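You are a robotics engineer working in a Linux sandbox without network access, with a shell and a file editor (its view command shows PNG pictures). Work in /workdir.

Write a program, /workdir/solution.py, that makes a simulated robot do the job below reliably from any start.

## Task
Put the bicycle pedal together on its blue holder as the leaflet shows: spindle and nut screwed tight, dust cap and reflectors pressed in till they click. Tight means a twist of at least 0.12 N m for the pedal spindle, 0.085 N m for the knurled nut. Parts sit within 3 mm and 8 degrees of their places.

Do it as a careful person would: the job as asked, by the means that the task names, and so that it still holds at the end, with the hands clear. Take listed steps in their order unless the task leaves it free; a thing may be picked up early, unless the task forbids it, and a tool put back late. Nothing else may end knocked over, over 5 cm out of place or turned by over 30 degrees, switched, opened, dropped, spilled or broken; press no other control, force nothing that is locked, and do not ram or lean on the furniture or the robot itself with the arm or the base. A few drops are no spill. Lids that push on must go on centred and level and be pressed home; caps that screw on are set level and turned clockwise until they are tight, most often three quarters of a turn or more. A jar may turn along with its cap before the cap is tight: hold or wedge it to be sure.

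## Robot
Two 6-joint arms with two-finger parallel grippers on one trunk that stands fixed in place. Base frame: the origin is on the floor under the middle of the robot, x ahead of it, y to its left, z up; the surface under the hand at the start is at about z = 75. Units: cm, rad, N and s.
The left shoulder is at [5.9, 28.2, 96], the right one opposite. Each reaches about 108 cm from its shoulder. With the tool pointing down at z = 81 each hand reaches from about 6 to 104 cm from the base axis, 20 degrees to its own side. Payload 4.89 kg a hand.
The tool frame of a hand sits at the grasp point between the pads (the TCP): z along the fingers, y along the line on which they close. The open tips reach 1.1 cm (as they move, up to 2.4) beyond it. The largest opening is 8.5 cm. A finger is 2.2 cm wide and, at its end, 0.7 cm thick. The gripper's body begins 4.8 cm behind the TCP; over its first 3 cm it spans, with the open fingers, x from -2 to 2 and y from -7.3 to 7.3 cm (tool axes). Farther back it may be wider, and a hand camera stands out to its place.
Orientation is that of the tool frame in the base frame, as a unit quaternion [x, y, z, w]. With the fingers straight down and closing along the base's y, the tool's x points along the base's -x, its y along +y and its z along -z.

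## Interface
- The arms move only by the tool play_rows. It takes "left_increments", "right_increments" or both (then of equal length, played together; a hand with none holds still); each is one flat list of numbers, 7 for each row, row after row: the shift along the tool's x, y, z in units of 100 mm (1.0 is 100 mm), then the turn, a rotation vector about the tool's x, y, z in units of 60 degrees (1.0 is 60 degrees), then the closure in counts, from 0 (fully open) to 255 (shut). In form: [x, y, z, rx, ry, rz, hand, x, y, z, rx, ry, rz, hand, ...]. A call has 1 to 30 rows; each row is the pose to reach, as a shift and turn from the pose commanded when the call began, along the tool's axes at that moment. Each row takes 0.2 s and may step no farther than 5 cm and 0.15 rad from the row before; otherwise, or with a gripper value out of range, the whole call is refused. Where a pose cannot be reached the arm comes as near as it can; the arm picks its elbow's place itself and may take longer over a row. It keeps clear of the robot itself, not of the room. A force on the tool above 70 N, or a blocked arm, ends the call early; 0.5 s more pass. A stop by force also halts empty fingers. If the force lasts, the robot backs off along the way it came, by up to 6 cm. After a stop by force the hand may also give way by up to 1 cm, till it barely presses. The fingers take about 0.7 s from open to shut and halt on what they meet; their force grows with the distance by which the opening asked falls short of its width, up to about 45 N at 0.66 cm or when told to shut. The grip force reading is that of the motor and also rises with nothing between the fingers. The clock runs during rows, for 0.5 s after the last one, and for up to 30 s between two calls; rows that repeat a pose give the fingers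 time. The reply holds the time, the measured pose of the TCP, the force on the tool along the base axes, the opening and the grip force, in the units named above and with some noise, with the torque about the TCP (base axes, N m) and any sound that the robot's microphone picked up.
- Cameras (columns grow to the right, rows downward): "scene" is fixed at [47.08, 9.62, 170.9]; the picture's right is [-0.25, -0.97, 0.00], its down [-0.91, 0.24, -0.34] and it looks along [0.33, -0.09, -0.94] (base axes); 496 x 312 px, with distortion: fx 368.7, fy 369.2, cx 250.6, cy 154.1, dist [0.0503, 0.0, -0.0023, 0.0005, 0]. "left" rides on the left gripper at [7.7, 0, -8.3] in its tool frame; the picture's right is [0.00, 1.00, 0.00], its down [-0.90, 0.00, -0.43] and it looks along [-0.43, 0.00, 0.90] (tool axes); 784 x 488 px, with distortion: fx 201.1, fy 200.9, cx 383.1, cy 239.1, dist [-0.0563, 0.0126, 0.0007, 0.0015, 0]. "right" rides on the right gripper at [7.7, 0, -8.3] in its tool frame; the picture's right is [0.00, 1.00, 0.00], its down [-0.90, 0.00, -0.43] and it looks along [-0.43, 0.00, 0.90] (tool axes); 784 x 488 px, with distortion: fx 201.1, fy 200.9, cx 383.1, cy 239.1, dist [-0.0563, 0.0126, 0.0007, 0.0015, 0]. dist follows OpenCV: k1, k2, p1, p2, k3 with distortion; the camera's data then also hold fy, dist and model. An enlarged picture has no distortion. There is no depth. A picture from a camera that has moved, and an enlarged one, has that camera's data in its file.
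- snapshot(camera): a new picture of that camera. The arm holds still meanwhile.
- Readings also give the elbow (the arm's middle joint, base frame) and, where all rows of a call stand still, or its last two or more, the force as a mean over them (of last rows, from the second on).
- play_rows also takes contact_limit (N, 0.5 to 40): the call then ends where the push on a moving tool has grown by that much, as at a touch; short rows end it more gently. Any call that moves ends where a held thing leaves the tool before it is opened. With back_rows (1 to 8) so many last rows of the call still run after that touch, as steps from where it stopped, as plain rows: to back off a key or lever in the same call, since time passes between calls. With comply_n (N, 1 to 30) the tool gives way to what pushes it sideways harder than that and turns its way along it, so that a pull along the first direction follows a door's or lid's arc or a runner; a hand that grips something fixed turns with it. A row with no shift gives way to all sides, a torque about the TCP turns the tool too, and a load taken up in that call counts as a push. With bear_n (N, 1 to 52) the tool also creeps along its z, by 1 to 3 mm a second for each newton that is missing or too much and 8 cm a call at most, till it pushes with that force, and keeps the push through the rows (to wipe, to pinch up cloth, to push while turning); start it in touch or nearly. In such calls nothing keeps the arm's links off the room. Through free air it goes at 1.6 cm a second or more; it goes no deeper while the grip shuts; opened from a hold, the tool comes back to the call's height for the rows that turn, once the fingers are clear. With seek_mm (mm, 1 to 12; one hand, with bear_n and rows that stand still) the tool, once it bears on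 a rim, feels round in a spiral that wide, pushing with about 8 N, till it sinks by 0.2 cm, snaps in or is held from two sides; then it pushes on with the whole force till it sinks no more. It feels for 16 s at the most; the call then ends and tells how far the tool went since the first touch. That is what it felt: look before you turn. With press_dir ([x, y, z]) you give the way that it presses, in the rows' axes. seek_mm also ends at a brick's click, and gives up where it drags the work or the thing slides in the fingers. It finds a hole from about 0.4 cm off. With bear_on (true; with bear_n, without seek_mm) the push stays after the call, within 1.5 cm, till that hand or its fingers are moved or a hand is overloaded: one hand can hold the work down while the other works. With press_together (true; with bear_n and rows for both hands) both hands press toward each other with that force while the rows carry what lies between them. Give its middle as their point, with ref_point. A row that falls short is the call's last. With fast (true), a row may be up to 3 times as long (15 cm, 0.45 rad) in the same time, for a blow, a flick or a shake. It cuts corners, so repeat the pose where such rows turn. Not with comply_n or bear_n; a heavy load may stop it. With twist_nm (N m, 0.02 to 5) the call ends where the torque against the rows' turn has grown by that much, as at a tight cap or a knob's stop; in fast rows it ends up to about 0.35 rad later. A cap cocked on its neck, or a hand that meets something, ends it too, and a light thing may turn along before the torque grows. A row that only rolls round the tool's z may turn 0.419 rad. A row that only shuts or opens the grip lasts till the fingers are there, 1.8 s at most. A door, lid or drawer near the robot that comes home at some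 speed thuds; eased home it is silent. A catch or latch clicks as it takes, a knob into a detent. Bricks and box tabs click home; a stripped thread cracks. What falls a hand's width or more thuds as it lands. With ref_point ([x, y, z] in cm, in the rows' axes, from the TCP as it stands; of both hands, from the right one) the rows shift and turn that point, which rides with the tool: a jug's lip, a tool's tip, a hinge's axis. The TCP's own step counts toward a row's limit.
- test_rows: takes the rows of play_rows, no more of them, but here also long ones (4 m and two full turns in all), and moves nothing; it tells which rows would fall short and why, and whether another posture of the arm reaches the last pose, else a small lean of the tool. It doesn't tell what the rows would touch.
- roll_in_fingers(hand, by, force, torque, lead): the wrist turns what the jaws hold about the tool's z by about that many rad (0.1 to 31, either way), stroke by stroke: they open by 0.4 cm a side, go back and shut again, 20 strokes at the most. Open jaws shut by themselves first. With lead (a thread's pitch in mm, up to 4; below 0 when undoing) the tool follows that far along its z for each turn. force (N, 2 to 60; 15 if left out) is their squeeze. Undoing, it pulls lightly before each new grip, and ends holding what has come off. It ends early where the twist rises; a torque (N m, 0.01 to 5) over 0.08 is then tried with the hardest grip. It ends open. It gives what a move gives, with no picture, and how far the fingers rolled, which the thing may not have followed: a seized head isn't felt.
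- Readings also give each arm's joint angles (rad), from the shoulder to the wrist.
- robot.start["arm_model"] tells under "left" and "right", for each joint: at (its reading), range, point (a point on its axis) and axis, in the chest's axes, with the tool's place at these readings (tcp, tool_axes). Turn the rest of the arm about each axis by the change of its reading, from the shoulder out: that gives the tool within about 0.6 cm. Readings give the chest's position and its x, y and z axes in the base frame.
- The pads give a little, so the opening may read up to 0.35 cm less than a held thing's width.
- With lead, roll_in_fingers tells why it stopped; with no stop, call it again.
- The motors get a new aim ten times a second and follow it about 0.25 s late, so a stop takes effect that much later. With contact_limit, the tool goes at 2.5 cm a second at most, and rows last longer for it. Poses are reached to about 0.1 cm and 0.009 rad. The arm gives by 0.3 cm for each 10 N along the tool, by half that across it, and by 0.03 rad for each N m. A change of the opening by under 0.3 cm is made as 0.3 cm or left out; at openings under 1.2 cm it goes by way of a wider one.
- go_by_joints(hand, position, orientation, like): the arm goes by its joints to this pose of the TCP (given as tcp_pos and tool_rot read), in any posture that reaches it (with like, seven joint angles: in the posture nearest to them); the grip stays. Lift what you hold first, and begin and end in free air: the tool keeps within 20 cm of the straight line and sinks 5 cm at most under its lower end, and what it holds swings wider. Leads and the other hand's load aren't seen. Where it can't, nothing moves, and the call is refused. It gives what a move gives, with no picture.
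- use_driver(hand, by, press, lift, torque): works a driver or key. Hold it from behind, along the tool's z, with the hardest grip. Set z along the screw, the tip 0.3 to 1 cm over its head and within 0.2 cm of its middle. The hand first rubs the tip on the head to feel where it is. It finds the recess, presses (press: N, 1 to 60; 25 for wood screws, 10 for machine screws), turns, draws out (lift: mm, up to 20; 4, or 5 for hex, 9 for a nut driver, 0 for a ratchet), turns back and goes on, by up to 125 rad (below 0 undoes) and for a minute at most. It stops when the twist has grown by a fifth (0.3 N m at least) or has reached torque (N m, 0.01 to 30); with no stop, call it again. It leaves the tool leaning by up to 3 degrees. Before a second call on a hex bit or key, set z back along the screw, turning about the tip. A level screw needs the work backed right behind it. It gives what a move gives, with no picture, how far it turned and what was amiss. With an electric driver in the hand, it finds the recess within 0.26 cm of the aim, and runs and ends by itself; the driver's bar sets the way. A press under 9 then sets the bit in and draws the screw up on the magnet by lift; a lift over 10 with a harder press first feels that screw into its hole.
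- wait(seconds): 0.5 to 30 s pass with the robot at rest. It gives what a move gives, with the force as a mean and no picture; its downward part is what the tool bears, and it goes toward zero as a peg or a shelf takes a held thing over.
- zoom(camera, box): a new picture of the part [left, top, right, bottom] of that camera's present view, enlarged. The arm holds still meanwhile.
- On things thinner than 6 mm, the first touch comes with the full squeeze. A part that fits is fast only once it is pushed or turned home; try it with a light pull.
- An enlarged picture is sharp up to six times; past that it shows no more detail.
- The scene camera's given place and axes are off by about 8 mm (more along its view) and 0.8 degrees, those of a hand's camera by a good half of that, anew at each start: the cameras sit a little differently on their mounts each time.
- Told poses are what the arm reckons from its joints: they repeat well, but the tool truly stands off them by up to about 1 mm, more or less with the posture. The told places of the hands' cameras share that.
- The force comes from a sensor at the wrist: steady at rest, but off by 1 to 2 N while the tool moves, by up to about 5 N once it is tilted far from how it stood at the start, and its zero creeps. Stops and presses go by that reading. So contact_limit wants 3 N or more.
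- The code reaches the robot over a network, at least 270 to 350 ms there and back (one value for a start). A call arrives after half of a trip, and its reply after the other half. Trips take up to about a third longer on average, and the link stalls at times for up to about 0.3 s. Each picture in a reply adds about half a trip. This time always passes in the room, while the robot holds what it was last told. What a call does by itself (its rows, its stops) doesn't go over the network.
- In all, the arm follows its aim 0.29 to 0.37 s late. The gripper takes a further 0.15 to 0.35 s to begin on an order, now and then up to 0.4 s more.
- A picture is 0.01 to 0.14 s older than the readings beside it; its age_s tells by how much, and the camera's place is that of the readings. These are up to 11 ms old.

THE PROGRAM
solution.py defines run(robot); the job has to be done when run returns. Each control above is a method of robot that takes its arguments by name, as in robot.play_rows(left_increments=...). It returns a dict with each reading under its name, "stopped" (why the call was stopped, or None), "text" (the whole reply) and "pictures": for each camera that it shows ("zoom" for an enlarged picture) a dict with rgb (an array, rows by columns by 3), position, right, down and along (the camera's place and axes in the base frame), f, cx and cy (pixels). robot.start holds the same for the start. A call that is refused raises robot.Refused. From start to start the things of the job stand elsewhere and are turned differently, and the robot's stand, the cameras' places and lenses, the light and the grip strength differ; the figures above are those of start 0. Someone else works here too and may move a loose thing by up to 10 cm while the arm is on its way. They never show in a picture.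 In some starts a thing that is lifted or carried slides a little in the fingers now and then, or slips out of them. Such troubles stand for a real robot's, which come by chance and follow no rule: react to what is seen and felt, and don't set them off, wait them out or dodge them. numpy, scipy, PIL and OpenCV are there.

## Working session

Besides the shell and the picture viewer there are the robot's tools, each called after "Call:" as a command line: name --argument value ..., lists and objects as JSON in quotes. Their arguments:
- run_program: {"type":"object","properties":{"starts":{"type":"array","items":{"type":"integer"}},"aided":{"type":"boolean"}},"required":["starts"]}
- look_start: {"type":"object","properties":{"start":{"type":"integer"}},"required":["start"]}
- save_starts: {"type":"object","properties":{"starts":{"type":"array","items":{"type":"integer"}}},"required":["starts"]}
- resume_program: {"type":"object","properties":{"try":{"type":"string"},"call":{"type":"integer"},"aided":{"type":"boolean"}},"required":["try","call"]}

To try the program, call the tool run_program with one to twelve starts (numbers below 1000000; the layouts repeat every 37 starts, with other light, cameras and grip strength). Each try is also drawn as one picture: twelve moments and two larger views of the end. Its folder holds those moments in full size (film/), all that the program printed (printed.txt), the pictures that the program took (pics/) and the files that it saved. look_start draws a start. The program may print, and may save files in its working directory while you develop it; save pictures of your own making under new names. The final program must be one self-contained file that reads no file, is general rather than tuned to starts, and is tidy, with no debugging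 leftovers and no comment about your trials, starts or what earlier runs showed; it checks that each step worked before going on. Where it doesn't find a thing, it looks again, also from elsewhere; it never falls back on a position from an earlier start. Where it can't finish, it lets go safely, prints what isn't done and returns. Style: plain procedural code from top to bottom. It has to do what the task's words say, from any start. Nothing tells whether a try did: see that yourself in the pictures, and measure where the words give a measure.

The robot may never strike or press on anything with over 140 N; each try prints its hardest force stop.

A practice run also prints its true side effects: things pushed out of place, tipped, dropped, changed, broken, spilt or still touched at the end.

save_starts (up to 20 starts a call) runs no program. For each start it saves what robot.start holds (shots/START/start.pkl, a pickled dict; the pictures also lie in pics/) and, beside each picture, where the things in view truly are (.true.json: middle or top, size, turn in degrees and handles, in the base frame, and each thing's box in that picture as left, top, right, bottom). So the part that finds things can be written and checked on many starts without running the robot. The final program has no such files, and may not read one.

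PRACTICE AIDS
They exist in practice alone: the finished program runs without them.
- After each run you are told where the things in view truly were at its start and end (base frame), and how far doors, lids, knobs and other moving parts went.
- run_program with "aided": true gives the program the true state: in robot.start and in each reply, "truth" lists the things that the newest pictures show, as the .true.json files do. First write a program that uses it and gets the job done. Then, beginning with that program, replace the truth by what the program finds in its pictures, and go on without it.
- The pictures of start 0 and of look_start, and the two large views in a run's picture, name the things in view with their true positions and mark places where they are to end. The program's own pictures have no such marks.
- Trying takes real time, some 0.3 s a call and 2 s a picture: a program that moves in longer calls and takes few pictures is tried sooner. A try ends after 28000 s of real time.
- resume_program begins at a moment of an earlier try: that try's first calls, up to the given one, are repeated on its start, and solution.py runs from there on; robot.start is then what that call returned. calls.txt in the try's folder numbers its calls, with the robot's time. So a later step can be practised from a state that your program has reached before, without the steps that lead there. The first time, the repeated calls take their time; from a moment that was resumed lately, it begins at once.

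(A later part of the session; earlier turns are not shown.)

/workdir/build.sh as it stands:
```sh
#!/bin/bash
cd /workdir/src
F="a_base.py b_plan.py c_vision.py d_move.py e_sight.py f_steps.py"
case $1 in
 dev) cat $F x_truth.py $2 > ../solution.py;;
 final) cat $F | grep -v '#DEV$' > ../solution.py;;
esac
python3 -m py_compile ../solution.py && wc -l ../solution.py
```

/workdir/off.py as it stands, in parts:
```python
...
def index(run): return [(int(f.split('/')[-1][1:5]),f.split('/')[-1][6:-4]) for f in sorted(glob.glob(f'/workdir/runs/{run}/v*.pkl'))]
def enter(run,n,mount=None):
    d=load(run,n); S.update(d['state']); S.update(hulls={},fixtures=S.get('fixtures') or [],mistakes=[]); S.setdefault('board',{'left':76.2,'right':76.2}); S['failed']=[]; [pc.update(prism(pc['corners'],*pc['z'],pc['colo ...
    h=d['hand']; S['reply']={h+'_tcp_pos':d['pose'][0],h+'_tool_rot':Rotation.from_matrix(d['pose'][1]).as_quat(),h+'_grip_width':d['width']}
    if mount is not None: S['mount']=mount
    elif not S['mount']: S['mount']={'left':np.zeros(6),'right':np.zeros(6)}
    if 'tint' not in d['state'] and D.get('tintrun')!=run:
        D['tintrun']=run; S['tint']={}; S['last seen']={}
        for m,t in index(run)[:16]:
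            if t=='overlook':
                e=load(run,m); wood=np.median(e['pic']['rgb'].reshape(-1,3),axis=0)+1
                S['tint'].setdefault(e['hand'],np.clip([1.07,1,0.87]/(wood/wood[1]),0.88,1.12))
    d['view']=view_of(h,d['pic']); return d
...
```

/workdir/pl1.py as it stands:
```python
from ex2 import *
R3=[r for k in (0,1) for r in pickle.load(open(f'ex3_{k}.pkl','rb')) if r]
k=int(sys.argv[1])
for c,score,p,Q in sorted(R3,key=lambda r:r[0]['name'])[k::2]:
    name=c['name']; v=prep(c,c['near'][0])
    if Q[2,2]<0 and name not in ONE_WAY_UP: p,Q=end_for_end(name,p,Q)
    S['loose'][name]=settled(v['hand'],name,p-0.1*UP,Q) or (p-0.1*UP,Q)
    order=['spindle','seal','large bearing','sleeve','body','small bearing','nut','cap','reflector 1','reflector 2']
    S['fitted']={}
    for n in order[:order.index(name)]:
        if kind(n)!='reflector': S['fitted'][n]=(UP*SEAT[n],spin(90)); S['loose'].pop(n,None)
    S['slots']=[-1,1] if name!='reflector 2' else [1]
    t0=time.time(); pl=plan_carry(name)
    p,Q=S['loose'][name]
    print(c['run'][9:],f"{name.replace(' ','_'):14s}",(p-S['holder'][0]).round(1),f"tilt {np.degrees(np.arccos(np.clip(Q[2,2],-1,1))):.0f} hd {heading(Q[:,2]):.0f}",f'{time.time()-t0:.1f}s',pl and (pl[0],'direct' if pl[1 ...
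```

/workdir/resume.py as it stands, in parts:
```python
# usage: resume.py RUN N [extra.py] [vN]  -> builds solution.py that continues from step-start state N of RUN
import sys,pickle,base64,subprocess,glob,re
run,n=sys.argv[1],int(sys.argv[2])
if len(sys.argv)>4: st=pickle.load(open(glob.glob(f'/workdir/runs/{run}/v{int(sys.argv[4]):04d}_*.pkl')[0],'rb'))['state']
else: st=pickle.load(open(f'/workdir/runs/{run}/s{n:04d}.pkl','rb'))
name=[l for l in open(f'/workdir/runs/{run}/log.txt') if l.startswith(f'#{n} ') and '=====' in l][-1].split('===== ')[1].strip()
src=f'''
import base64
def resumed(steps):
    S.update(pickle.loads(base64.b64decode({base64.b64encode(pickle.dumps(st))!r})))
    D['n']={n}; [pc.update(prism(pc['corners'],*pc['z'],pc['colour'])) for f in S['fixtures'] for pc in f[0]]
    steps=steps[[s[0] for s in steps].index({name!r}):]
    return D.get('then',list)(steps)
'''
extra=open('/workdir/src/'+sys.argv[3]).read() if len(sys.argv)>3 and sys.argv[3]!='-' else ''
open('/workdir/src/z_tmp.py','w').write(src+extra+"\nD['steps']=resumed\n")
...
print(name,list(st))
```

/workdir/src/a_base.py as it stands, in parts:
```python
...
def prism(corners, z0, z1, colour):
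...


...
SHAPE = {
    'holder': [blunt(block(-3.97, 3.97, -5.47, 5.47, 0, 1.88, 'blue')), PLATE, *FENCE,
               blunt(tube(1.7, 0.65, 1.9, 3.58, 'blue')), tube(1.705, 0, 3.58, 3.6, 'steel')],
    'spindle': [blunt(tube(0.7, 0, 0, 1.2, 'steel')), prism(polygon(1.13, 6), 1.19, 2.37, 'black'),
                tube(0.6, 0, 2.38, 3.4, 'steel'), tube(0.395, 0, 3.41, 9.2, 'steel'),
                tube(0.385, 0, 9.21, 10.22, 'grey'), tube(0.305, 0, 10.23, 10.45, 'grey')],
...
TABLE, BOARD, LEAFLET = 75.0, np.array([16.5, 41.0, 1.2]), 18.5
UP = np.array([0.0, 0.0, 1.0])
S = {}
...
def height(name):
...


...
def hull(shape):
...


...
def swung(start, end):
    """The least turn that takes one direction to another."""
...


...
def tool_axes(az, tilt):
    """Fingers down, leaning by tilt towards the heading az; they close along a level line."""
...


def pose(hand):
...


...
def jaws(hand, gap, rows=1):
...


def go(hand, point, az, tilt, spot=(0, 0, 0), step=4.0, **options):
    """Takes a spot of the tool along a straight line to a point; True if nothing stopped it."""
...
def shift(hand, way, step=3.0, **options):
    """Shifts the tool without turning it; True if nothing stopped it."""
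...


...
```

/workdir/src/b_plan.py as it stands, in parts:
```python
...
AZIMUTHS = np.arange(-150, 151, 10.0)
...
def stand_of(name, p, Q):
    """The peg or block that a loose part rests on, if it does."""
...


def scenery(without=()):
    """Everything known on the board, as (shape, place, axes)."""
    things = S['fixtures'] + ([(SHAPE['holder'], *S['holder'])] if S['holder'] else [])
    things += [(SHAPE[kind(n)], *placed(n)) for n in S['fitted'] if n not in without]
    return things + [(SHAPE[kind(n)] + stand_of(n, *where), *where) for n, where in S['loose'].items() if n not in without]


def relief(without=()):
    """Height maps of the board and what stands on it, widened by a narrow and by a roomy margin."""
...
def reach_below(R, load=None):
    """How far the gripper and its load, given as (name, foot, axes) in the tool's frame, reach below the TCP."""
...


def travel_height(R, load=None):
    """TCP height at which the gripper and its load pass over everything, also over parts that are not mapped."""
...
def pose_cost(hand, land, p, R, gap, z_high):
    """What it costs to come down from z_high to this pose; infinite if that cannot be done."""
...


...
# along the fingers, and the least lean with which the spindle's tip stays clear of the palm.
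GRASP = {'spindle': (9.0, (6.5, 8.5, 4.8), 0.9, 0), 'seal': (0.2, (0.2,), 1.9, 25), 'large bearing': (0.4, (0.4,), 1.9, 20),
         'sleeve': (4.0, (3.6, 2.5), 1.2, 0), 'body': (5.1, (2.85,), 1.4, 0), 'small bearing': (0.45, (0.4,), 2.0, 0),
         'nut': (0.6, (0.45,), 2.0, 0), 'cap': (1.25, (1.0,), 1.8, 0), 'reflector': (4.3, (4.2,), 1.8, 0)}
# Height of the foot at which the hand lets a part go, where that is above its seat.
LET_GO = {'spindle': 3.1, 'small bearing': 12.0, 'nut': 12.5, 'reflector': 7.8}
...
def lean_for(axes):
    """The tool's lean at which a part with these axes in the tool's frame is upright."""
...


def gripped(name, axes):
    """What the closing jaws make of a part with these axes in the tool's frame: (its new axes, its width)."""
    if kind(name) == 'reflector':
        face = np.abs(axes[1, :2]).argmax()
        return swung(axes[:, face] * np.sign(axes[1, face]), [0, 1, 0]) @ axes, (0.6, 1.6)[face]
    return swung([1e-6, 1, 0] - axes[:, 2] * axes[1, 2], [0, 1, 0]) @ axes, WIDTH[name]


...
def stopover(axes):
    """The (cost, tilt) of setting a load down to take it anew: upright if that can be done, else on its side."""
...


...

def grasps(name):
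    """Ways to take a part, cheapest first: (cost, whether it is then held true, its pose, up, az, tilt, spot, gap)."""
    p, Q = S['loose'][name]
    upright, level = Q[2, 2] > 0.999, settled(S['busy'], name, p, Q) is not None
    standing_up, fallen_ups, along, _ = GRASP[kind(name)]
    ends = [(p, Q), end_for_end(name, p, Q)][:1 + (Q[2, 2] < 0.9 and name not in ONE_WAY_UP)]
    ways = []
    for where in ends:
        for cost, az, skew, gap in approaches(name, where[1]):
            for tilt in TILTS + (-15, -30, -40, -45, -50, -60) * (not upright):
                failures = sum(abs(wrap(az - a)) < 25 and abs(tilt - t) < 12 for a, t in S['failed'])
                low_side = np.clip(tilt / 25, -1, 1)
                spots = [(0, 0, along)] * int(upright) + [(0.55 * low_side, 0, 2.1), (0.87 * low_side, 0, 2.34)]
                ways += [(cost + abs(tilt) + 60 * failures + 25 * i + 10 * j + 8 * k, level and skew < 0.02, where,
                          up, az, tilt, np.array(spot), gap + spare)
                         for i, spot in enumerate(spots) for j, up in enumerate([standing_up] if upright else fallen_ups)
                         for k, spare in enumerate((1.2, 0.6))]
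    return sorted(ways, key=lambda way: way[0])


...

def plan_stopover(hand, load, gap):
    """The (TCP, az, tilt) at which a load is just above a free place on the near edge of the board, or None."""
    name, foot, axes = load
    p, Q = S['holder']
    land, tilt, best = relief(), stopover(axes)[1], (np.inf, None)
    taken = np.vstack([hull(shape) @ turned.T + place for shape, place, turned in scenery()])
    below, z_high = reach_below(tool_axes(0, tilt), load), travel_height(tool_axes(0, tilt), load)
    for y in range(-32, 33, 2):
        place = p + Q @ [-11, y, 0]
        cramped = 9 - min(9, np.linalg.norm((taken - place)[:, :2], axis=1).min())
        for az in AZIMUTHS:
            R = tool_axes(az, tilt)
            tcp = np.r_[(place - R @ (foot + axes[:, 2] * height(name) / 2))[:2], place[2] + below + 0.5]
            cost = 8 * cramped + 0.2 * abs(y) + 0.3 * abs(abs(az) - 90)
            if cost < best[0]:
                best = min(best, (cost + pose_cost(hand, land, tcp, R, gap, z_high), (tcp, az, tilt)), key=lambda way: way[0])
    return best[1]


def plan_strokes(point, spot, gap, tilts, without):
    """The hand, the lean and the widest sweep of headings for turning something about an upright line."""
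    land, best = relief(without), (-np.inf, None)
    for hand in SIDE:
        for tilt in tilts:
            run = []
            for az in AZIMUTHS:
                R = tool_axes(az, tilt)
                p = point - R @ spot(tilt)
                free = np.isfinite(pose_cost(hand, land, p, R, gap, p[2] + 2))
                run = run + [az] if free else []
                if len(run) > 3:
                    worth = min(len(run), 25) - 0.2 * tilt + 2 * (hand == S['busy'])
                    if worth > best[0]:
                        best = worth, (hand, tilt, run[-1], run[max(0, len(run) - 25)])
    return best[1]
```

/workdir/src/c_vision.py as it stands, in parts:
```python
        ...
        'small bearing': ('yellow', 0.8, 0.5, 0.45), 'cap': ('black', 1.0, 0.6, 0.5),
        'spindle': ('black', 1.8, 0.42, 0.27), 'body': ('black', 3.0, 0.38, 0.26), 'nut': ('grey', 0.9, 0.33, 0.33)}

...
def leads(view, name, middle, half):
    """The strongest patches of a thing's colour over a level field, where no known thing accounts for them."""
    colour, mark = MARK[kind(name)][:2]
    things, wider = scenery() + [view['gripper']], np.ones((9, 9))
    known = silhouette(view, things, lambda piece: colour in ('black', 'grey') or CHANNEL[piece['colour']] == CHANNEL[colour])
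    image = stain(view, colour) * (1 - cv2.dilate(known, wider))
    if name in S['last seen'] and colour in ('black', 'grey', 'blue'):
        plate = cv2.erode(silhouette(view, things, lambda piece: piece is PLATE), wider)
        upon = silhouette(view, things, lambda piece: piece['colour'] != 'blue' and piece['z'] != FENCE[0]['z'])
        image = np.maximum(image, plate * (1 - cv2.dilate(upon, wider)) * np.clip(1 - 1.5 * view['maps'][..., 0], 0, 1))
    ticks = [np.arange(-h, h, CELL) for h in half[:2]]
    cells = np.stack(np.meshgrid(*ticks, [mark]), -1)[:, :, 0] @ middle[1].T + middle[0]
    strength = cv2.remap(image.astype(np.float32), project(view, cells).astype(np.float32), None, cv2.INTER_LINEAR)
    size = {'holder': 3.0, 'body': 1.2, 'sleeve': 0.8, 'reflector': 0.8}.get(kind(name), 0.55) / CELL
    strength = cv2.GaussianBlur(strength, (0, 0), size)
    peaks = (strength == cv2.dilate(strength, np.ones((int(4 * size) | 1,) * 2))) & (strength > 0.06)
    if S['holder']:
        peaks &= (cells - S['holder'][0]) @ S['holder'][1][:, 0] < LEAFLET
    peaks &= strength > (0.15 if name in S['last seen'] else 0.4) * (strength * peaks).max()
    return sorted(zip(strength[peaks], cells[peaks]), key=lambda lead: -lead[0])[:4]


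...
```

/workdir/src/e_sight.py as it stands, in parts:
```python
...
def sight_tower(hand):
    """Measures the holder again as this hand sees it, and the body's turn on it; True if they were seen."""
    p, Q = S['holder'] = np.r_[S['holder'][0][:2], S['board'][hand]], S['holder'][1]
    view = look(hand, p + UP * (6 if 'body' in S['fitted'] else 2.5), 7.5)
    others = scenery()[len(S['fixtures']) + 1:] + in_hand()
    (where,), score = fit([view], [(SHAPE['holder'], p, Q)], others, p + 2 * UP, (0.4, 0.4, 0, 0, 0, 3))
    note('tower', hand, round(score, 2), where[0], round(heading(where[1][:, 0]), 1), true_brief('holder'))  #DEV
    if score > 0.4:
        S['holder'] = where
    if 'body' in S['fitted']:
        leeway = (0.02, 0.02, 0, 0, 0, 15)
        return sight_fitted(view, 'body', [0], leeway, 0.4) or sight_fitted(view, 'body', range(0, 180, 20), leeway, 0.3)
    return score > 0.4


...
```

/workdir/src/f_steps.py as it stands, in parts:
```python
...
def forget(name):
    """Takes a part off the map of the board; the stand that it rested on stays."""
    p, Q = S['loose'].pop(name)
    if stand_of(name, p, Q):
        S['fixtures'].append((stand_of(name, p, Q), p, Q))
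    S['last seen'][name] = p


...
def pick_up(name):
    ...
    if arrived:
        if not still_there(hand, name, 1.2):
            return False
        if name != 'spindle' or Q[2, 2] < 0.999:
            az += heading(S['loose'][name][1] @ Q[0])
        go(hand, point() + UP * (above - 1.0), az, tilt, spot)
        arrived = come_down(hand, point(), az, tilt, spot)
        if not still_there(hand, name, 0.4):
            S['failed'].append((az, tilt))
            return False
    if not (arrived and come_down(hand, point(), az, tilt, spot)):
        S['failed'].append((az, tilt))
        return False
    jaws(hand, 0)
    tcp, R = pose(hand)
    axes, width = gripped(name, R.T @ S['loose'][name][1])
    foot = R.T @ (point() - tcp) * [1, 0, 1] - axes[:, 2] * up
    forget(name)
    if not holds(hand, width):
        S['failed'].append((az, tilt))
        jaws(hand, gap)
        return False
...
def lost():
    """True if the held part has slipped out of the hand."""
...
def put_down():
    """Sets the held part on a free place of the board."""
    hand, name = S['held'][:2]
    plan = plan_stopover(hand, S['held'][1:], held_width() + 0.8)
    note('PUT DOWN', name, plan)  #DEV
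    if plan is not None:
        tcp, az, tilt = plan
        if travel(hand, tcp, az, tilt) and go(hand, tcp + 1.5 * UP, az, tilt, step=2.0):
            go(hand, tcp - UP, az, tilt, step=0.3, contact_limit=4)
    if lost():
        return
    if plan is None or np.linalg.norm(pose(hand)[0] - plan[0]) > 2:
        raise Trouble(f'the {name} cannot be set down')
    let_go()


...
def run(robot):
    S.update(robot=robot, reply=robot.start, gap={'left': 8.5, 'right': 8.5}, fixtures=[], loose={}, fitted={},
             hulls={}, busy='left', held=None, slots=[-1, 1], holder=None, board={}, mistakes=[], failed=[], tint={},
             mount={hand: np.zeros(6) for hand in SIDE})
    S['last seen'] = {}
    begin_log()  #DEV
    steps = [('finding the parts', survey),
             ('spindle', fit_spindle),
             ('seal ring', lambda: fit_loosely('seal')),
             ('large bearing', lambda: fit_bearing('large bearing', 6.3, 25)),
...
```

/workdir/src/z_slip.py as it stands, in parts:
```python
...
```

```bash
cd /workdir; python3 - <<'EOF'
def sub(f,a,b,n=1):
    s=open(f).read(); assert a in s,(f,a); open(f,'w').write(s.replace(a,b,n))
B,C,F='src/b_plan.py','src/c_vision.py','src/f_steps.py'
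sub(B,"""                low_side = np.clip(tilt / 25, -1, 1)
                spots = [(0, 0, along)] * int(upright) + [(0.55 * low_side, 0, 2.1), (0.87 * low_side, 0, 2.34)]
                ways += [(cost + abs(tilt) + 60 * failures + 25 * i + 10 * j + 8 * k, level and skew < 0.02, where,
                          up, az, tilt, np.array(spot), gap + spare)
                         for i, spot in enumerate(spots) for j, up in enumerate([standing_up] if upright else fallen_ups)
                         for k, spare in enumerate((1.2, 0.6))]
""","""                spots = [(0, np.array([0, 0, along]))] * int(upright) + low_spots(name, tilt)
                ways += [(cost + abs(tilt) + 60 * failures + extra + 10 * i + 8 * j, level and skew < 0.02, where,
                          up, az, tilt, spot, gap + spare)
                         for extra, spot in spots for i, up in enumerate([standing_up] if upright else fallen_ups)
                         for j, spare in enumerate((1.2, 0.6))]
""")
sub(B,'''def grasps(name):
''','''def low_spots(name, tilt):
    """Spots towards the pads' lowest corner for a part that lies low, as (cost, spot); short parts must stay farther in."""
    farthest = 0.9 if height(name) > 4 else 0.55
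    return [(55 - 40 * inset, np.array([np.clip(tilt / 25, -1, 1) * min(1.1 - inset, farthest), 0, 2.38 - inset]))
            for inset in ((0.4,) if name == 'body' else (0.8, 0.55, 0.4, 0.2))]


def grasps(name):
''')
sub(B,"'body': (5.1, (2.85,), 1.4, 0)","'body': (5.1, (3.05,), 1.4, 0)")
sub(B,"return swung([1e-6, 1, 0] - axes[:, 2] * axes[1, 2]","return swung([1e-9, 1, 0] - axes[:, 2] * axes[1, 2]")
s=open(B).read(); i,j=s.index('def plan_stopover'),s.index('def plan_strokes')
s=s[:i]+'''def plan_stopover(hand, load, gap):
    """The (TCP, az, tilt) at which a load is just above a free place on the near edge of the board, or None.

    The seal goes back on its peg: it is too thin to be taken off the board with a leaning hand.
    """
    name, foot, axes = load
    p, Q = S['holder']
    land, tilt, best = relief(), stopover(axes)[1], (np.inf, None)
    taken = np.vstack([hull(shape) @ turned.T + place for shape, place, turned in scenery()])[:, :2]
    places = [(0.2 * abs(y), p + Q @ [-11, y, 0]) for y in range(-32, 33, 2)]
    places = [(cost + 8 * max(0, 9 - np.linalg.norm(taken - place[:2], axis=1).min()), place) for cost, place in places]
    if name == 'seal' and name in S['stands'] and abs(lean_for(axes) - tilt) < 1:
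        places.append((-50, S['stands'][name][1]))
    below, z_high = reach_below(tool_axes(0, tilt), load), travel_height(tool_axes(0, tilt), load)
    for cost, place in places:
        for az in AZIMUTHS:
            R = tool_axes(az, tilt)
            tcp = np.r_[(place - R @ (foot + axes[:, 2] * height(name) / 2))[:2], place[2] + below + 0.5]
            total = cost + 0.3 * abs(abs(az) - 90)
            if total < best[0]:
                total += pose_cost(hand, land, tcp, R, gap, z_high)
                best = min(best, (total, (tcp, az, tilt)), key=lambda way: way[0])
    return best[1]


'''+s[j:]
s=s.replace("things = S['fixtures'] + ([(SHAPE['holder'], *S['holder'])] if S['holder'] else [])","things = ([(SHAPE['holder'], *S['holder'])] if S['holder'] else []) + list(S['stands'].values())")
s=s.replace('"""Everything known on the board, as (shape, place, axes)."""','"""Everything known on the board, as (shape, place, axes); the holder comes first."""')
open(B,'w').write(s)
sub('src/e_sight.py',"scenery()[len(S['fixtures']) + 1:]","scenery()[1:]")
sub(F,"S['fixtures'].append((stand_of(name, p, Q), p, Q))","S['stands'][name] = stand_of(name, p, Q), p, Q")
sub(F,"fixtures=[], loose={}","stands={}, loose={}")
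sub(F,"""            go(hand, tcp - UP, az, tilt, step=0.3, contact_limit=4)
    if lost():
        return
    if plan is None or np.linalg.norm(pose(hand)[0] - plan[0]) > 2:
""","""            go(hand, tcp - 2 * UP, az, tilt, step=0.3, contact_limit=4)
    if lost():
        return
    if plan is None or np.linalg.norm(pose(hand)[0] - plan[0] + UP) > 2.5:
""")
sub(F,"""        S['failed'].append((az, tilt))
        return False
    jaws(hand, 0)
""","""        S['failed'].append((az, tilt))
        return False
    if spot[2] > 2.1:
        shift(hand, -0.4 * UP, step=0.1, contact_limit=4)
    jaws(hand, 0)
""")
sub(C,"@ S['holder'][1][:, 0] < LEAFLET","@ S['holder'][1][:, 0] < BOARD[0] - 0.5")
sub(C,"'spindle': ('black', 1.8, 0.42, 0.27)","'spindle': ('black', 1.8, 0.42, 0.29)")
# dev helpers follow the renamed state
fix="S.setdefault('stands',{('seal' if abs(f[0][0]['z'][0]+1)<.01 else i):f for i,f in enumerate(S.get('fixtures') or []) if hull([pc.update(prism(pc['corners'],*pc['z'],pc['colour'])) or pc for pc in f[0]]).max()<12})"
sub('resume.py',"[pc.update(prism(pc['corners'],*pc['z'],pc['colour'])) for f in S['fixtures'] for pc in f[0]]","S.get('fixtures') and S.pop('stands'); "+fix.replace('{','{{').replace('}','}}'))
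sub('off.py',"[pc.update(prism(pc['corners'],*pc['z'],pc['colour'])) for f in S['fixtures'] for pc in f[0]]","'stands' in d['state'] or S.pop('stands',0); "+fix)
EOF
grep -n "fixtures" src/[a-f]*.py; ./par.sh pl1.py | sed 's/array//' | grep -v "tilt 0 .*direct.*\[0. *, 0. *, \(1.8\|2.\|1.4\|0.9\)\]" | cut -c1-150; ./build.sh dev z_slip.py
```

```text
37 body           [  5.8 -12.8   2.4] tilt 100 hd 151 0.2s ('right', 'STAGE', -29, 0, ([0.  , 0.  , 1.98]), 4.0)
48 body           [  3.3 -14.4   1.4] tilt 90 hd 146 0.2s ('right', 'direct', 146, -45, ([-0.7 ,  0.  ,  1.98]), 4.0)
38 body           [  1.5 -16.1   1.8] tilt 90 hd 164 0.2s ('right', 'direct', -16, 45, ([0.7 , 0.  , 1.98]), 4.0)
45 body           [ 8.  -3.2  1.4] tilt 90 hd 20 0.2s ('right', 'STAGE', 20, 25, ([0.7 , 0.  , 1.98]), 4.0)
41 body           [15.1  2.6  1.3] tilt 90 hd -112 0.1s ('right', 'STAGE', -112, -50, ([-0.7 ,  0.  ,  1.98]), 4.0)
43 body           [6.9 7.2 2.6] tilt 89 hd -88 0.2s ('right', 'STAGE', -80, -60, ([-0.7 ,  0.  ,  1.98]), 4.3)
48 cap            [ -7.  -31.4   2. ] tilt 180 hd 156 2.6s ('right', 'STAGE', 0, 45, ([0.55, 0.  , 1.83]), 3.8)
37 cap            [ -1.2 -11.    1.3] tilt 90 hd 93 1.9s ('right', 'STAGE', 93, 6, ([0.07, 0.  , 1.58]), 3.8)
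7 cap            [ -9.5 -22.5   2. ] tilt 180 hd 177 3.6s ('left', 'STAGE', 0, 45, ([0.55, 0.  , 1.83]), 3.8)
41 cap            [-14.2   6.8   1.3] tilt 90 hd 4 0.4s ('left', 'direct', 4, -30, ([-0.3 ,  0.  ,  1.58]), 3.8)
43 cap            [-14.5 -17.9   2. ] tilt 180 hd 176 3.8s ('right', 'STAGE', 0, 45, ([0.55, 0.  , 1.83]), 3.8)
38 cap            [-7.8 -8.9  1.3] tilt 90 hd -56 0.7s ('right', 'direct', -56, -40, ([-0.3 ,  0.  ,  1.58]), 3.8)
37 large_bearing  [ 2.3 20.8  0. ] tilt 0 hd 178 1.6s ('left', 'direct', 0, 20, ([0.44, 0.  , 2.18]), 3.4)
43 large_bearing  [ 1.6 11.6  0. ] tilt 0 hd 74 2.1s ('left', 'direct', 0, 20, ([0.44, 0.  , 2.18]), 3.4)
38 large_bearing  [ 2.2 19.2  0. ] tilt 0 hd 102 2.0s ('left', 'direct', 0, 20, ([0.44, 0.  , 2.18]), 3.4)
40 large_bearing  [ 2.4 23.5  0. ] tilt 0 hd -139 1.3s ('left', 'direct', 0, 20, ([0.44, 0.  , 2.18]), 3.4)
41 large_bearing  [ 2.6 23.8  0. ] tilt 0 hd -109 1.5s ('left', 'direct', 0, 20, ([0.44, 0.  , 2.18]), 3.4)
7 large_bearing  [ 1.5 11.3  0. ] tilt 0 hd 42 1.6s ('left', 'direct', 0, 20, ([0.44, 0.  , 2.18]), 3.4)
45 large_bearing  [-0.4  8.6  0. ] tilt 0 hd -82 2.5s None
50 large_bearing  [1.5 7.6 0.5] tilt 27 hd 90 6.4s ('left', 'STAGE', -90, 15, ([0.33, 0.  , 2.18]), 3.4)
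48 nut            [-1.9 -9.3  0.8] tilt 90 hd -11 0.9s ('right', 'direct', -11, 45, ([0.55, 0.  , 2.18]), 2.9)
50 nut            [-2.7 -8.4  0.4] tilt 32 hd 2 7.4s ('right', 'STAGE', 60, 6, ([0.13, 0.  , 1.83]), 3.5)
7 reflector_1    [  8.5 -23.4   0.9] tilt 90 hd -157 1.7s ('right', 'STAGE', 23, 45, ([0.7 , 0.  , 1.98]), 1.8)
41 reflector_1    [  8.5 -12.1   0.3] tilt 90 hd -159 0.7s ('right', 'direct', 21, 45, ([0.9 , 0.  , 2.18]), 2.8)
50 reflector_1    [  2.2 -20.    0.3] tilt 90 hd 93 1.2s ('right', 'direct', -87, -45, ([-0.9 ,  0.  ,  2.18]), 2.8)
40 reflector_1    [  0.3 -10.4   0.7] tilt 90 hd -179 2.1s ('right', 'STAGE', 1, 45, ([0.7 , 0.  , 1.98]), 1.8)
48 reflector_1    [ 10.  -28.2   0.3] tilt 90 hd 123 0.8s ('right', 'direct', -57, 45, ([0.9 , 0.  , 2.18]), 2.8)
37 reflector_1    [  4.2 -15.3   0.3] tilt 90 hd 85 0.9s ('right', 'direct', -95, -45, ([-0.9 ,  0.  ,  2.18]), 2.8)
45 reflector_1    [  4.2 -12.6   0.3] tilt 90 hd -87 1.0s ('right', 'direct', -87, -45, ([-0.9 ,  0.  ,  2.18]), 2.8)
43 reflector_2    [ 10.6 -19.8   0.8] tilt 90 hd 178 1.6s ('right', 'STAGE', -2, 0, ([0.  , 0.  , 1.83]), 1.8)
41 reflector_2    [  1.4 -19.3   0.8] tilt 90 hd -179 1.9s ('right', 'STAGE', 1, 45, ([0.7 , 0.  , 1.98]), 1.8)
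50 reflector_2    [  4.2 -19.8   0.3] tilt 90 hd 89 2.7s ('right', 'STAGE', 50, 10, ([0.28, 0.  , 1.98]), 5.1)
40 reflector_2    [  1.4 -14.9   0.2] tilt 90 hd -91 1.5s ('right', 'direct', -91, -50, ([-0.9 ,  0.  ,  2.18]), 2.8)
48 reflector_2    [ 12.3 -25.9   0.8] tilt 90 hd 2 1.1s ('right', 'STAGE', 2, 45, ([0.7 , 0.  , 1.98]), 1.8)
37 reflector_2    [  2.7 -24.1   0.3] tilt 90 hd 152 0.9s ('left', 'direct', -28, 45, ([0.9 , 0.  , 2.18]), 2.8)
45 reflector_2    [  0.5 -13.6   0.8] tilt 90 hd 174 2.2s ('right', 'STAGE', -6, 45, ([0.55, 0.  , 1.83]), 1.8)
45 seal           [-0.7  2.9  1.9] tilt 0 hd -96 2.7s None
7 seal           [-1.4  6.7  0.9] tilt 0 hd 144 2.3s None
41 seal           [-1.6  9.6  0. ] tilt 0 hd 88 2.3s ('left', 'STAGE', -70, 0, ([0.  , 0.  , 2.18]), 3.5)
43 seal           [-2.   8.9 -0. ] tilt 0 hd 100 2.9s ('right', 'STAGE', -80, 0, ([0.  , 0.  , 2.18]), 3.5)
37 seal           [-2.2  7.8  0.4] tilt 24 hd 91 3.3s ('left', 'STAGE', -80, 0, ([0.  , 0.  , 1.83]), 3.5)
40 seal           [-2.6 17.  -0.1] tilt 0 hd -14 2.5s ('left', 'STAGE', 0, 0, ([0.  , 0.  , 2.18]), 3.5)
48 seal           [-2.9  9.9  0. ] tilt 0 hd 174 2.7s ('left', 'STAGE', -40, 0, ([0.  , 0.  , 2.18]), 3.5)
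38 seal           [-3.7 14.5 -0. ] tilt 0 hd -1 2.1s ('left', 'STAGE', -60, 0, ([0.  , 0.  , 1.98]), 3.5)
50 seal           [-3.9 14.6 -0. ] tilt 0 hd 8 2.6s ('left', 'STAGE', 0, 0, ([0.  , 0.  , 2.18]), 3.5)
50 sleeve         [ 4.9  5.3 -0. ] tilt 0 hd -71 0.1s ('left', 'direct', -70, 10, ([0. , 0. , 1.2]), 2.6)
43 sleeve         [ 8.  -7.3  0.7] tilt 90 hd 178 2.9s ('right', 'STAGE', -2, 3, ([0.07, 0.  , 1.83]), 2.6)
7 sleeve         [ 6.4  2.6 -0. ] tilt 0 hd -152 0.1s ('left', 'direct', -10, 3, ([0. , 0. , 1.2]), 2.6)
38 sleeve         [-3.  11.9 -0. ] tilt 0 hd -179 0.1s ('left', 'direct', 0, 3, ([0. , 0. , 1.2]), 2.6)
48 sleeve         [10.9 -7.3 -0. ] tilt 0 hd -85 0.1s ('right', 'direct', 20, 15, ([0. , 0. , 1.2]), 2.6)
37 sleeve         [11.7 -0.9  0.7] tilt 90 hd 179 2.9s ('left', 'STAGE', 10, 20, ([0.44, 0.  , 1.83]), 3.0)
40 sleeve         [12.8 -5.2  0.7] tilt 90 hd 148 2.5s ('left', 'STAGE', -32, 25, ([0.7 , 0.  , 1.98]), 2.6)
45 sleeve         [4.2 6.2 0.7] tilt 90 hd 125 1.0s ('left', 'direct', 125, -45, ([-0.55,  0.  ,  1.83]), 2.6)
43 small_bearing  [-2.  -4.3  1.9] tilt 0 hd -166 2.6s None
38 small_bearing  [-2.4 -5.2  1.9] tilt 0 hd 145 1.5s ('left', 'direct', 20, 15, ([0.33, 0.  , 2.18]), 3.0)
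43 spindle        [ 2.9 11.7  0.7] tilt 31 hd -1 6.2s ('left', 'STAGE', -1, 10, ([0.12, 0.  , 1.58]), 2.0)
50 spindle        [ 0.8 11.7  1.3] tilt 94 hd -148 1.9s ('left', 'direct', -148, -50, ([-0.55,  0.  ,  1.83]), 2.0)
37 spindle        [-0.5  7.4  1.3] tilt 94 hd 89 5.4s ('left', 'STAGE', -98, 20, ([0.72, 0.  , 2.18]), 2.3)
40 spindle        [-4.1  9.2  1.3] tilt 94 hd 80 1.9s ('left', 'direct', 80, -50, ([-0.9 ,  0.  ,  2.18]), 2.0)
45 spindle        [2.8 9.8 1.2] tilt 94 hd 136 1.2s ('left', 'direct', 136, -50, ([-0.55,  0.  ,  1.83]), 2.0)
1816 ../solution.py
```

```bash
cd /workdir; python3 - <<'EOF'
def sub(f,a,b,n=1):
    s=open(f).read(); assert a in s,(f,a); open(f,'w').write(s.replace(a,b,n))
B='src/b_plan.py'
s=open(B).read(); i,j=s.index("GRASP = {"),s.index("# Height of the foot at which")
s=s[:i]+'''GRASP = {'spindle': ([9.0], [6.5, 8.5, 4.8], 0.9, 0), 'seal': ([0.2], [0.2], 1.9, 25),
         'large bearing': ([0.4, 0.6], [0.4], 1.9, 20), 'sleeve': ([4.0], [3.6, 2.5], 1.2, 0),
         'body': ([5.1], [3.05], 1.4, 0), 'small bearing': ([0.45, 0.6], [0.4], 2.0, 0), 'nut': ([0.6], [0.45], 2.0, 0),
         'cap': ([1.25], [1.0], 1.8, 0), 'reflector': ([4.3], [4.2], 1.8, 0)}
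'''+s[j:]
s=s.replace("standing_up, fallen_ups","standing_ups, fallen_ups").replace("[standing_up] if upright","standing_ups if upright").replace("extra + 10 * i + 8 * j","extra + 20 * i + 8 * j")
open(B,'w').write(s)
EOF
./build.sh dev z_slip.py
```

```text
1817 ../solution.py
```

Call:
run_program --starts '[54,55,56,74]' --aided true

```text
start 54: the program ran to its end; ended at 933 s after 420 calls; force stops 0; side effects: none; picture: runs/030_start54/film.png
truly, at the start (base frame, cm): seal ring middle [78.0, 26.0, 77.4], turned -90.0 degrees; large bearing middle [87.0, 33.0, 77.4], turned -90.0 degrees; spacer sleeve middle [96.1, 15.2, 78.7], turned 170.0 degrees; pedal body middle [94.1, -6.0, 79.2], turned -179.0 degrees; small bearing middle [78.0, -9.0, 77.4], turned -90.0 degrees; pedal spindle middle [87.0, 19.0, 82.0], turned -90.0 degrees; knurled nut middle [78.0, -17.0, 77.2], turned -90.0 degrees; dust cap middle [75.8, -29.8, 77.2], turned -36.0 degrees; pedal reflector middle [87.5, -26.0, 79.1], turned -90.0 degrees; pedal reflector middle [92.5, -26.0, 79.1], turned -90.0 degrees
truly, at the end (base frame, cm): seal ring middle [84.3, 15.3, 76.4], turned -172.0 degrees; large bearing middle [87.0, 33.0, 77.4], turned -90.0 degrees; spacer sleeve middle [96.1, 15.2, 78.7], turned 170.0 degrees; pedal body middle [94.1, -6.0, 79.2], turned -179.0 degrees; small bearing middle [78.0, -9.0, 77.4], turned -90.0 degrees; pedal spindle middle [83.9, 4.0, 83.9], turned -28.0 degrees; knurled nut middle [78.0, -17.0, 77.2], turned -90.0 degrees; dust cap middle [75.8, -29.8, 77.2], turned -36.0 degrees; pedal reflector middle [87.5, -26.0, 79.1], turned -90.0 degrees; pedal reflector middle [92.5, -26.0, 79.1], turned -90.0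 degrees
Stopped: the seal would not go onto its place. Not done: seal ring, large bearing, sleeve, body, small bearing, nut, dust cap, body in line, first reflector, second reflector, last check of the body.

start 55: the program ran to its end; ended at 1030 s after 463 calls; force stops 2, the hardest at 112 N; side effects: none; picture: runs/030_start55/film.png
truly, at the start (base frame, cm): seal ring middle [78.0, 21.0, 77.4], turned -90.0 degrees; large bearing middle [87.0, 28.0, 77.4], turned -90.0 degrees; spacer sleeve middle [92.6, 13.0, 78.7], turned 12.0 degrees; pedal body middle [86.6, -18.0, 79.2], turned -56.0 degrees; small bearing middle [78.0, -14.0, 77.4], turned -90.0 degrees; pedal spindle middle [87.0, 14.0, 82.0], turned -90.0 degrees; knurled nut middle [78.0, -22.0, 77.2], turned -90.0 degrees; dust cap middle [74.7, -39.3, 77.2], turned -98.0 degrees; pedal reflector middle [87.5, -31.0, 79.1], turned -90.0 degrees; pedal reflector middle [92.5, -31.0, 79.1], turned -90.0 degrees; pedal holder middle [84.0, -1.0, 78.0], turned -90.0 degrees; pedal project board middle [84.0, -1.0, 76.7], turned -90.0 degrees
truly, at the end (base frame, cm): seal ring middle [91.1, -2.0, 76.4], turned 21.0 degrees; large bearing middle [87.0, 28.0, 77.4], turned -90.0 degrees; spacer sleeve middle [92.6, 13.0, 78.7], turned 12.0 degrees; pedal body middle [86.6, -18.0, 79.2], turned -56.0 degrees; small bearing middle [78.0, -14.0, 77.4], turned -90.0 degrees; pedal spindle middle [84.0, -1.0, 83.9], turned -70.0 degrees; knurled nut middle [78.0, -22.0, 77.2], turned -90.0 degrees; dust cap middle [74.7, -39.3, 77.2], turned -98.0 degrees; pedal reflector middle [87.5, -31.0, 79.1], turned -90.0 degrees; pedal reflector middle [92.5, -31.0, 79.1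], turned -90.0 degrees
Stopped: no hand can take the seal from where it is. Not done: seal ring, large bearing, sleeve, body, small bearing, nut, dust cap, body in line, first reflector, second reflector, last check of the body.

start 56: the program ran to its end; ended at 1452 s after 604 calls; force stops 0; side effects: none; picture: runs/030_start56/film.png
truly, at the start (base frame, cm): seal ring middle [83.0, 26.0, 77.4], turned -90.0 degrees; large bearing middle [92.0, 33.0, 77.4], turned -90.0 degrees; spacer sleeve middle [88.8, 23.5, 78.7], turned -33.0 degrees; pedal body middle [96.1, -8.9, 79.2], turned -5.0 degrees; small bearing middle [83.0, -9.0, 77.4], turned -90.0 degrees; pedal spindle middle [92.0, 19.0, 82.0], turned -90.0 degrees; knurled nut middle [83.0, -17.0, 77.2], turned -90.0 degrees; dust cap middle [75.6, -31.4, 77.2], turned 84.0 degrees; pedal reflector middle [92.5, -26.0, 79.1], turned -90.0 degrees; pedal reflector middle [97.5, -26.0, 79.1], turned -90.0 degrees; pedal holder middle [89.0, 4.0, 78.0], turned -90.0 degrees; pedal project board middle [89.0, 4.0, 76.7], turned -90.0 degrees
truly, at the end (base frame, cm): seal ring middle [83.1, 16.5, 76.4], turned -82.0 degrees; large bearing middle [92.0, 33.0, 77.4], turned -90.0 degrees; spacer sleeve middle [88.8, 23.5, 78.7], turned -33.0 degrees; pedal body middle [96.1, -8.9, 79.2], turned -5.0 degrees; small bearing middle [83.0, -9.0, 77.4], turned -90.0 degrees; pedal spindle middle [88.9, 4.0, 83.9], turned -180.0 degrees; knurled nut middle [83.0, -17.0, 77.2], turned -90.0 degrees; dust cap middle [75.6, -31.4, 77.2], turned 84.0 degrees; pedal reflector middle [92.5, -26.0, 79.1], turned -90.0 degrees; pedal reflector middle [97.5, -26.0, 79.1], turned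 -90.0 degrees
Stopped: the seal would not go onto its place. Not done: seal ring, large bearing, sleeve, body, small bearing, nut, dust cap, body in line, first reflector, second reflector, last check of the body.

start 74: the program ran to its end; ended at 274 s after 88 calls; force stops 0; side effects: none; picture: runs/030_start74/film.png
truly, at the start (base frame, cm): seal ring middle [78.0, 26.0, 77.4], turned -90.0 degrees; large bearing middle [87.0, 33.0, 77.4], turned -90.0 degrees; spacer sleeve middle [92.5, 2.4, 78.7], turned -162.0 degrees; pedal body middle [92.3, -15.6, 79.2], turned 87.0 degrees; small bearing middle [78.0, -9.0, 77.4], turned -90.0 degrees; pedal spindle middle [87.0, 19.0, 82.0], turned -90.0 degrees; knurled nut middle [78.0, -17.0, 77.2], turned -90.0 degrees; dust cap middle [75.7, -31.9, 77.2], turned -161.0 degrees; pedal reflector middle [87.5, -26.0, 79.1], turned -90.0 degrees; pedal reflector middle [92.5, -26.0, 79.1], turned -90.0 degrees; pedal holder middle [84.0, 4.0, 78.0], turned -90.0 degrees; pedal project board middle [84.0, 4.0, 76.7], turned -90.0 degrees
truly, at the end (base frame, cm): seal ring middle [78.0, 26.0, 77.4], turned -90.0 degrees; large bearing middle [87.0, 33.0, 77.4], turned -90.0 degrees; spacer sleeve middle [92.5, 2.4, 78.7], turned -162.0 degrees; pedal body middle [92.3, -15.6, 79.2], turned 87.0 degrees; small bearing middle [78.0, -9.0, 77.4], turned -90.0 degrees; pedal spindle middle [85.1, 9.2, 83.4], turned -88.0 degrees; knurled nut middle [78.0, -17.0, 77.2], turned -90.0 degrees; dust cap middle [75.7, -31.9, 77.2], turned -161.0 degrees; pedal reflector middle [87.5, -26.0, 79.1], turned -90.0 degrees; pedal reflector middle [92.5, -26.0, 79.1], turned -90.0 degrees
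Stopped: no hand can take the spindle from where it is. Not done: spindle, seal ring, large bearing, sleeve, body, small bearing, nut, dust cap, body in line, first reflector, second reflector, last check of the body.
```

```bash
cd /workdir; cat > lg.sh <<'EOF'
#!/bin/bash
# lg.sh RUN [from-pattern] [n]
sed -n "/${2:-#0 }/,\$p" runs/$1/log.txt | grep -v 'hunt\|stroke\|twist \|calibr\| tower \|   truth\| hex \| press ' | sed 's/np.True_/T/;s/np.False_/F/;s/the commanded pose is now.*//;s/0000[0-9]*//g;s/  */ /g;s/[()]//g' | cut -c1-170 | head -${3:-40}
EOF
chmod +x lg.sh; ./lg.sh 030_start54 '= seal' 36; echo; ./lg.sh 030_start55 '= seal' 30; echo; ./lg.sh 030_start74 DROP
```

```text
#156 t=326 ===== seal ring
#156 t=326 plan seal 'left', T, 0.2, 0.0, 25, [0. , 0. , 1.9], 3.5 [77.98 25.94 77.27]
#160 t=333 sight seal l 0.87 err [-0.01, 0.11, 0.07], 0, 0.0 
#163 t=336 sight seal l 0.87 err [-0.05, 0.14, 0.05], 0, 0.0 
#167 t=344 text ['heard: thud']
#167 t=344 DROP seal [-2.6 8.76 16.6 ]
#168 t=346 LOST seal
#169 t=346 fitted seal 0.07 [-0.07 0.13 4.47] 90.3 seal:[82.5, 13.4, 76.4] z76.2 y90 t180
#173 t=350 fitted seal 0.06 [-0.1 0.05 4.64] 90.0 seal:[82.5, 13.4, 76.4] z76.2 y90 t180
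#181 t=364 examine seal 0.86 [-1.4 9.36 0.04] tilt 0 err [-0.01, 0.03, 0.1 ], 180
#181 t=364 plan seal 'left', T, 0.2, 60.0, 25, [0.55, 0. , 2.18], 3.5 [82.49 13.43 76.26]
#184 t=383 sight seal l 0.83 err [-0.09, 0.12, 0.07], 180, -0.0 
#187 t=386 sight seal l 0.82 err [-0.08, 0.12, 0.06], 180, -0.0 
#199 t=408 examine seal 0.89 [-1.48 9.42 0.04] tilt 0 err [ 0.01, -0.01, 0.1 ], 180
#199 t=408 plan seal 'left', T, 0.2, -70.0, 25, [0.55, 0. , 2.18], 3.5 [82.41 13.49 76.26]
#202 t=423 sight seal l 0.84 err [-0.02, 0.05, 0.06], 180, 0.0 
#205 t=427 sight seal l 0.80 err [-0.05, 0.06, 0.06], 180, 0.0 
#217 t=448 examine seal 0.87 [ 1.9 10.64 0.46] tilt 180 err [-0.01, 0.02, 0.13], 180
#217 t=448 plan seal 'left', T, 0.2, -100.0, 25, [0.55, 0. , 2.18], 3.5 [85.79 14.72 76.26]
#220 t=463 sight seal l 0.64 err [-0.09, 0.3 , 0.05], 180, -0.0 
#220 t=463 plan seal 'left', T, 0.2, -100.0, 25, [0.55, 0. , 2.18], 3.5 [84.98 14.95 76.26]
#224 t=470 sight seal l 0.76 err [-0.05, 0.02, 0.04], 180, -0.0 
#224 t=470 plan seal 'left', T, 0.2, 30.0, 25, [0.55, 0. , 2.18], 3.5 [83.71 15.35 76.25]
#228 t=481 sight seal l 0.84 err [-0. , 0.13, 0.07], 180, -0.0 
#231 t=485 sight seal l 0.81 err [-0.02, 0.13, 0.07], 180, -0.0 
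#243 t=506 examine seal 0.88 [-0.27 11.51 0.45] tilt 180 err [ 0.02, -0.02, 0.13], 180
#243 t=506 plan seal 'left', T, 0.2, -100.0, 25, [0.55, 0. , 2.18], 3.5 [83.62 15.58 76.26]
#246 t=520 sight seal l 0.73 err [-0.1 , 0.08, 0.03], 180, 0.0 
#249 t=524 sight seal l 0.67 err [-0.07, 0.08, 0.05], 180, 0.0 
#262 t=549 examine seal 0.84 [ 0.2 11.13 0.46] tilt 180 err [-0. , -0. , 0.14], 180
#262 t=549 plan seal 'left', T, 0.2, -130.0, 25, [0.55, 0. , 2.18], 3.5 [84.1 15.2 76.26]
#265 t=564 sight seal l 0.64 err [-0.04, 0.04, 0.05], 180, 0.0 
#268 t=568 sight seal l 0.50 err [-0.05, 0.06, 0.05], 180, 0.0 
#270 t=572 text ['stopped in row 1 left hand: the held thing left the tool; 
#280 t=592 examine seal 0.89 [ 0.84 10.7 0.05] tilt 0 err [ 0.03, -0.02, 0.11], 180
#280 t=592 plan seal 'left', T, 0.2, 100.0, 25, [0.55, 0. , 2.18], 3.5 [84.73 14.78 76.26]

#179 t=389 ===== seal ring
#179 t=389 plan seal 'left', T, 0.2, 0.0, 25, [0. , 0. , 1.9], 3.5 [78.08 20.88 77.33]
#183 t=396 sight seal l 0.87 err [-0.07, -0.01, 0.12], 0, 0.0 
#186 t=400 sight seal l 0.85 err [-0.06, -0.01, 0.09], 0, 0.0 
#190 t=407 text ['heard: thud']
#190 t=407 DROP seal [-6.34 21.16 16.58]
#191 t=409 LOST seal
#195 t=414 fitted seal 0.06 [-0.05 -0. 4.53] 89.7 seal:[78.5, 18.7, 76.4] z76.2 y-91 t0
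#199 t=417 fitted seal 0.06 [-0.03 0.01 4.48] 89.7 seal:[78.5, 18.7, 76.4] z76.2 y-91 t0
#207 t=433 examine seal 0.85 [-5.43 19.78 0.11] tilt 0 err [ 0.09, -0.04, 0.23], 0
#207 t=433 plan seal 'left', False, 0.2, -80.0, 0, [0. , 0. , 2.18], 3.5 [78.59 18.66 76.32]
#210 t=447 sight seal l 0.80 err [-0.05, 0.11, 0.12], 0, 0.0 
#213 t=451 sight seal l 0.75 err [-0.07, 0.1 , 0.12], 0, 0.0 
#226 t=475 examine seal 0.84 [-5.33 19.84 0.1 ] tilt 1 err [ 0.1 , -0.08, 0.22], 0
#226 t=475 plan seal 'left', False, 0.2, 100.0, 0, [0. , 0. , 2.18], 3.5 [78.7 18.72 76.32]
#230 t=494 sight seal l 0.83 err [ 0.11, -0.04, 0.14], 0, -0.0 
#233 t=498 sight seal l 0.83 err [ 0.15, -0.04, 0.15], 0, -0.0 
#245 t=521 examine seal 0.86 [-5.45 19.82 0.51] tilt 179 err [ 0.07, -0.1 , 0.25], 0
#245 t=521 plan seal 'left', False, 0.2, -110.0, 6, [0.13, 0. , 2.18], 3.5 [78.57 18.7 76.32]
#248 t=536 sight seal l 0.78 err [-0.09, 0.16, 0.11], 0, -0.0 
#251 t=539 sight seal l 0.73 err [-0.1 , 0.17, 0.11], 0, -0.0 
#263 t=562 examine seal 0.85 [-5.36 19.77 0.5 ] tilt 179 err [ 0.06, -0.05, 0.25], 0
#263 t=562 plan seal 'left', False, 0.2, -60.0, 15, [0.33, 0. , 2.18], 3.5 [78.66 18.65 76.32]
#266 t=576 sight seal l 0.79 err [-0.07, 0.05, 0.11], 0, 0.0 
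#269 t=580 sight seal l 0.76 err [-0.08, 0.07, 0.11], 0, 0.0 
#282 t=603 examine seal 0.85 [-5.09 19.64 0.52] tilt 179 err [ 0.03, -0.08, 0.26], 0
#282 t=603 plan seal 'left', False, 0.2, -50.0, 0, [0. , 0. , 1.98], 3.5 [78.93 18.52 76.32]
#285 t=617 sight seal l 0.82 err [-0.08, 0.01, 0.13], 0, 0.0 
#288 t=621 sight seal l 0.85 err [-0.07, -0.03, 0.12], 0, 0.0 
#299 t=640 examine seal 0.84 [-5.1 19.62 0.08] tilt 1 err [ 0.02, -0.1 , 0.21], 0

#53 t=117 DROP spindle [ 1.24 6.1 16.99]
#54 t=118 LOST spindle
#55 t=118 fitted spindle 0.15 [0.14 0.12 2.7 ] 108.8 spindle:[85.1, 9.3, 83.5] z78.2 y-88 t0
#60 t=124 fitted spindle 0.17 [0.06 0.03 2.81] 138.9 spindle:[85.1, 9.2, 83.4] z78.2 y-88 t0
#68 t=139 examine spindle 0.17 [ 7.33 -17.63 0.12] tilt 44 leans err [ 9.24, -20.7 , -3.22], 0
#74 t=168 examine spindle 0.21 [16.22 -1.84 0.32] tilt 84 leans err [17.45, -2.35, -6.26], 0
#80 t=205 examine spindle 0.28 [17.31 5.59 0.16] tilt 95 err [17.02, 5.54, -7.43], 0
#86 t=243 examine spindle 0.31 [17.11 3.89 1.04] tilt 93 err [15.79, -6.51, -6.32], 0
#86 t=243 plan spindle None [101.18 7.89 77.37]
#86 t=243 STOPPED no hand can take the spindle from where it is
```

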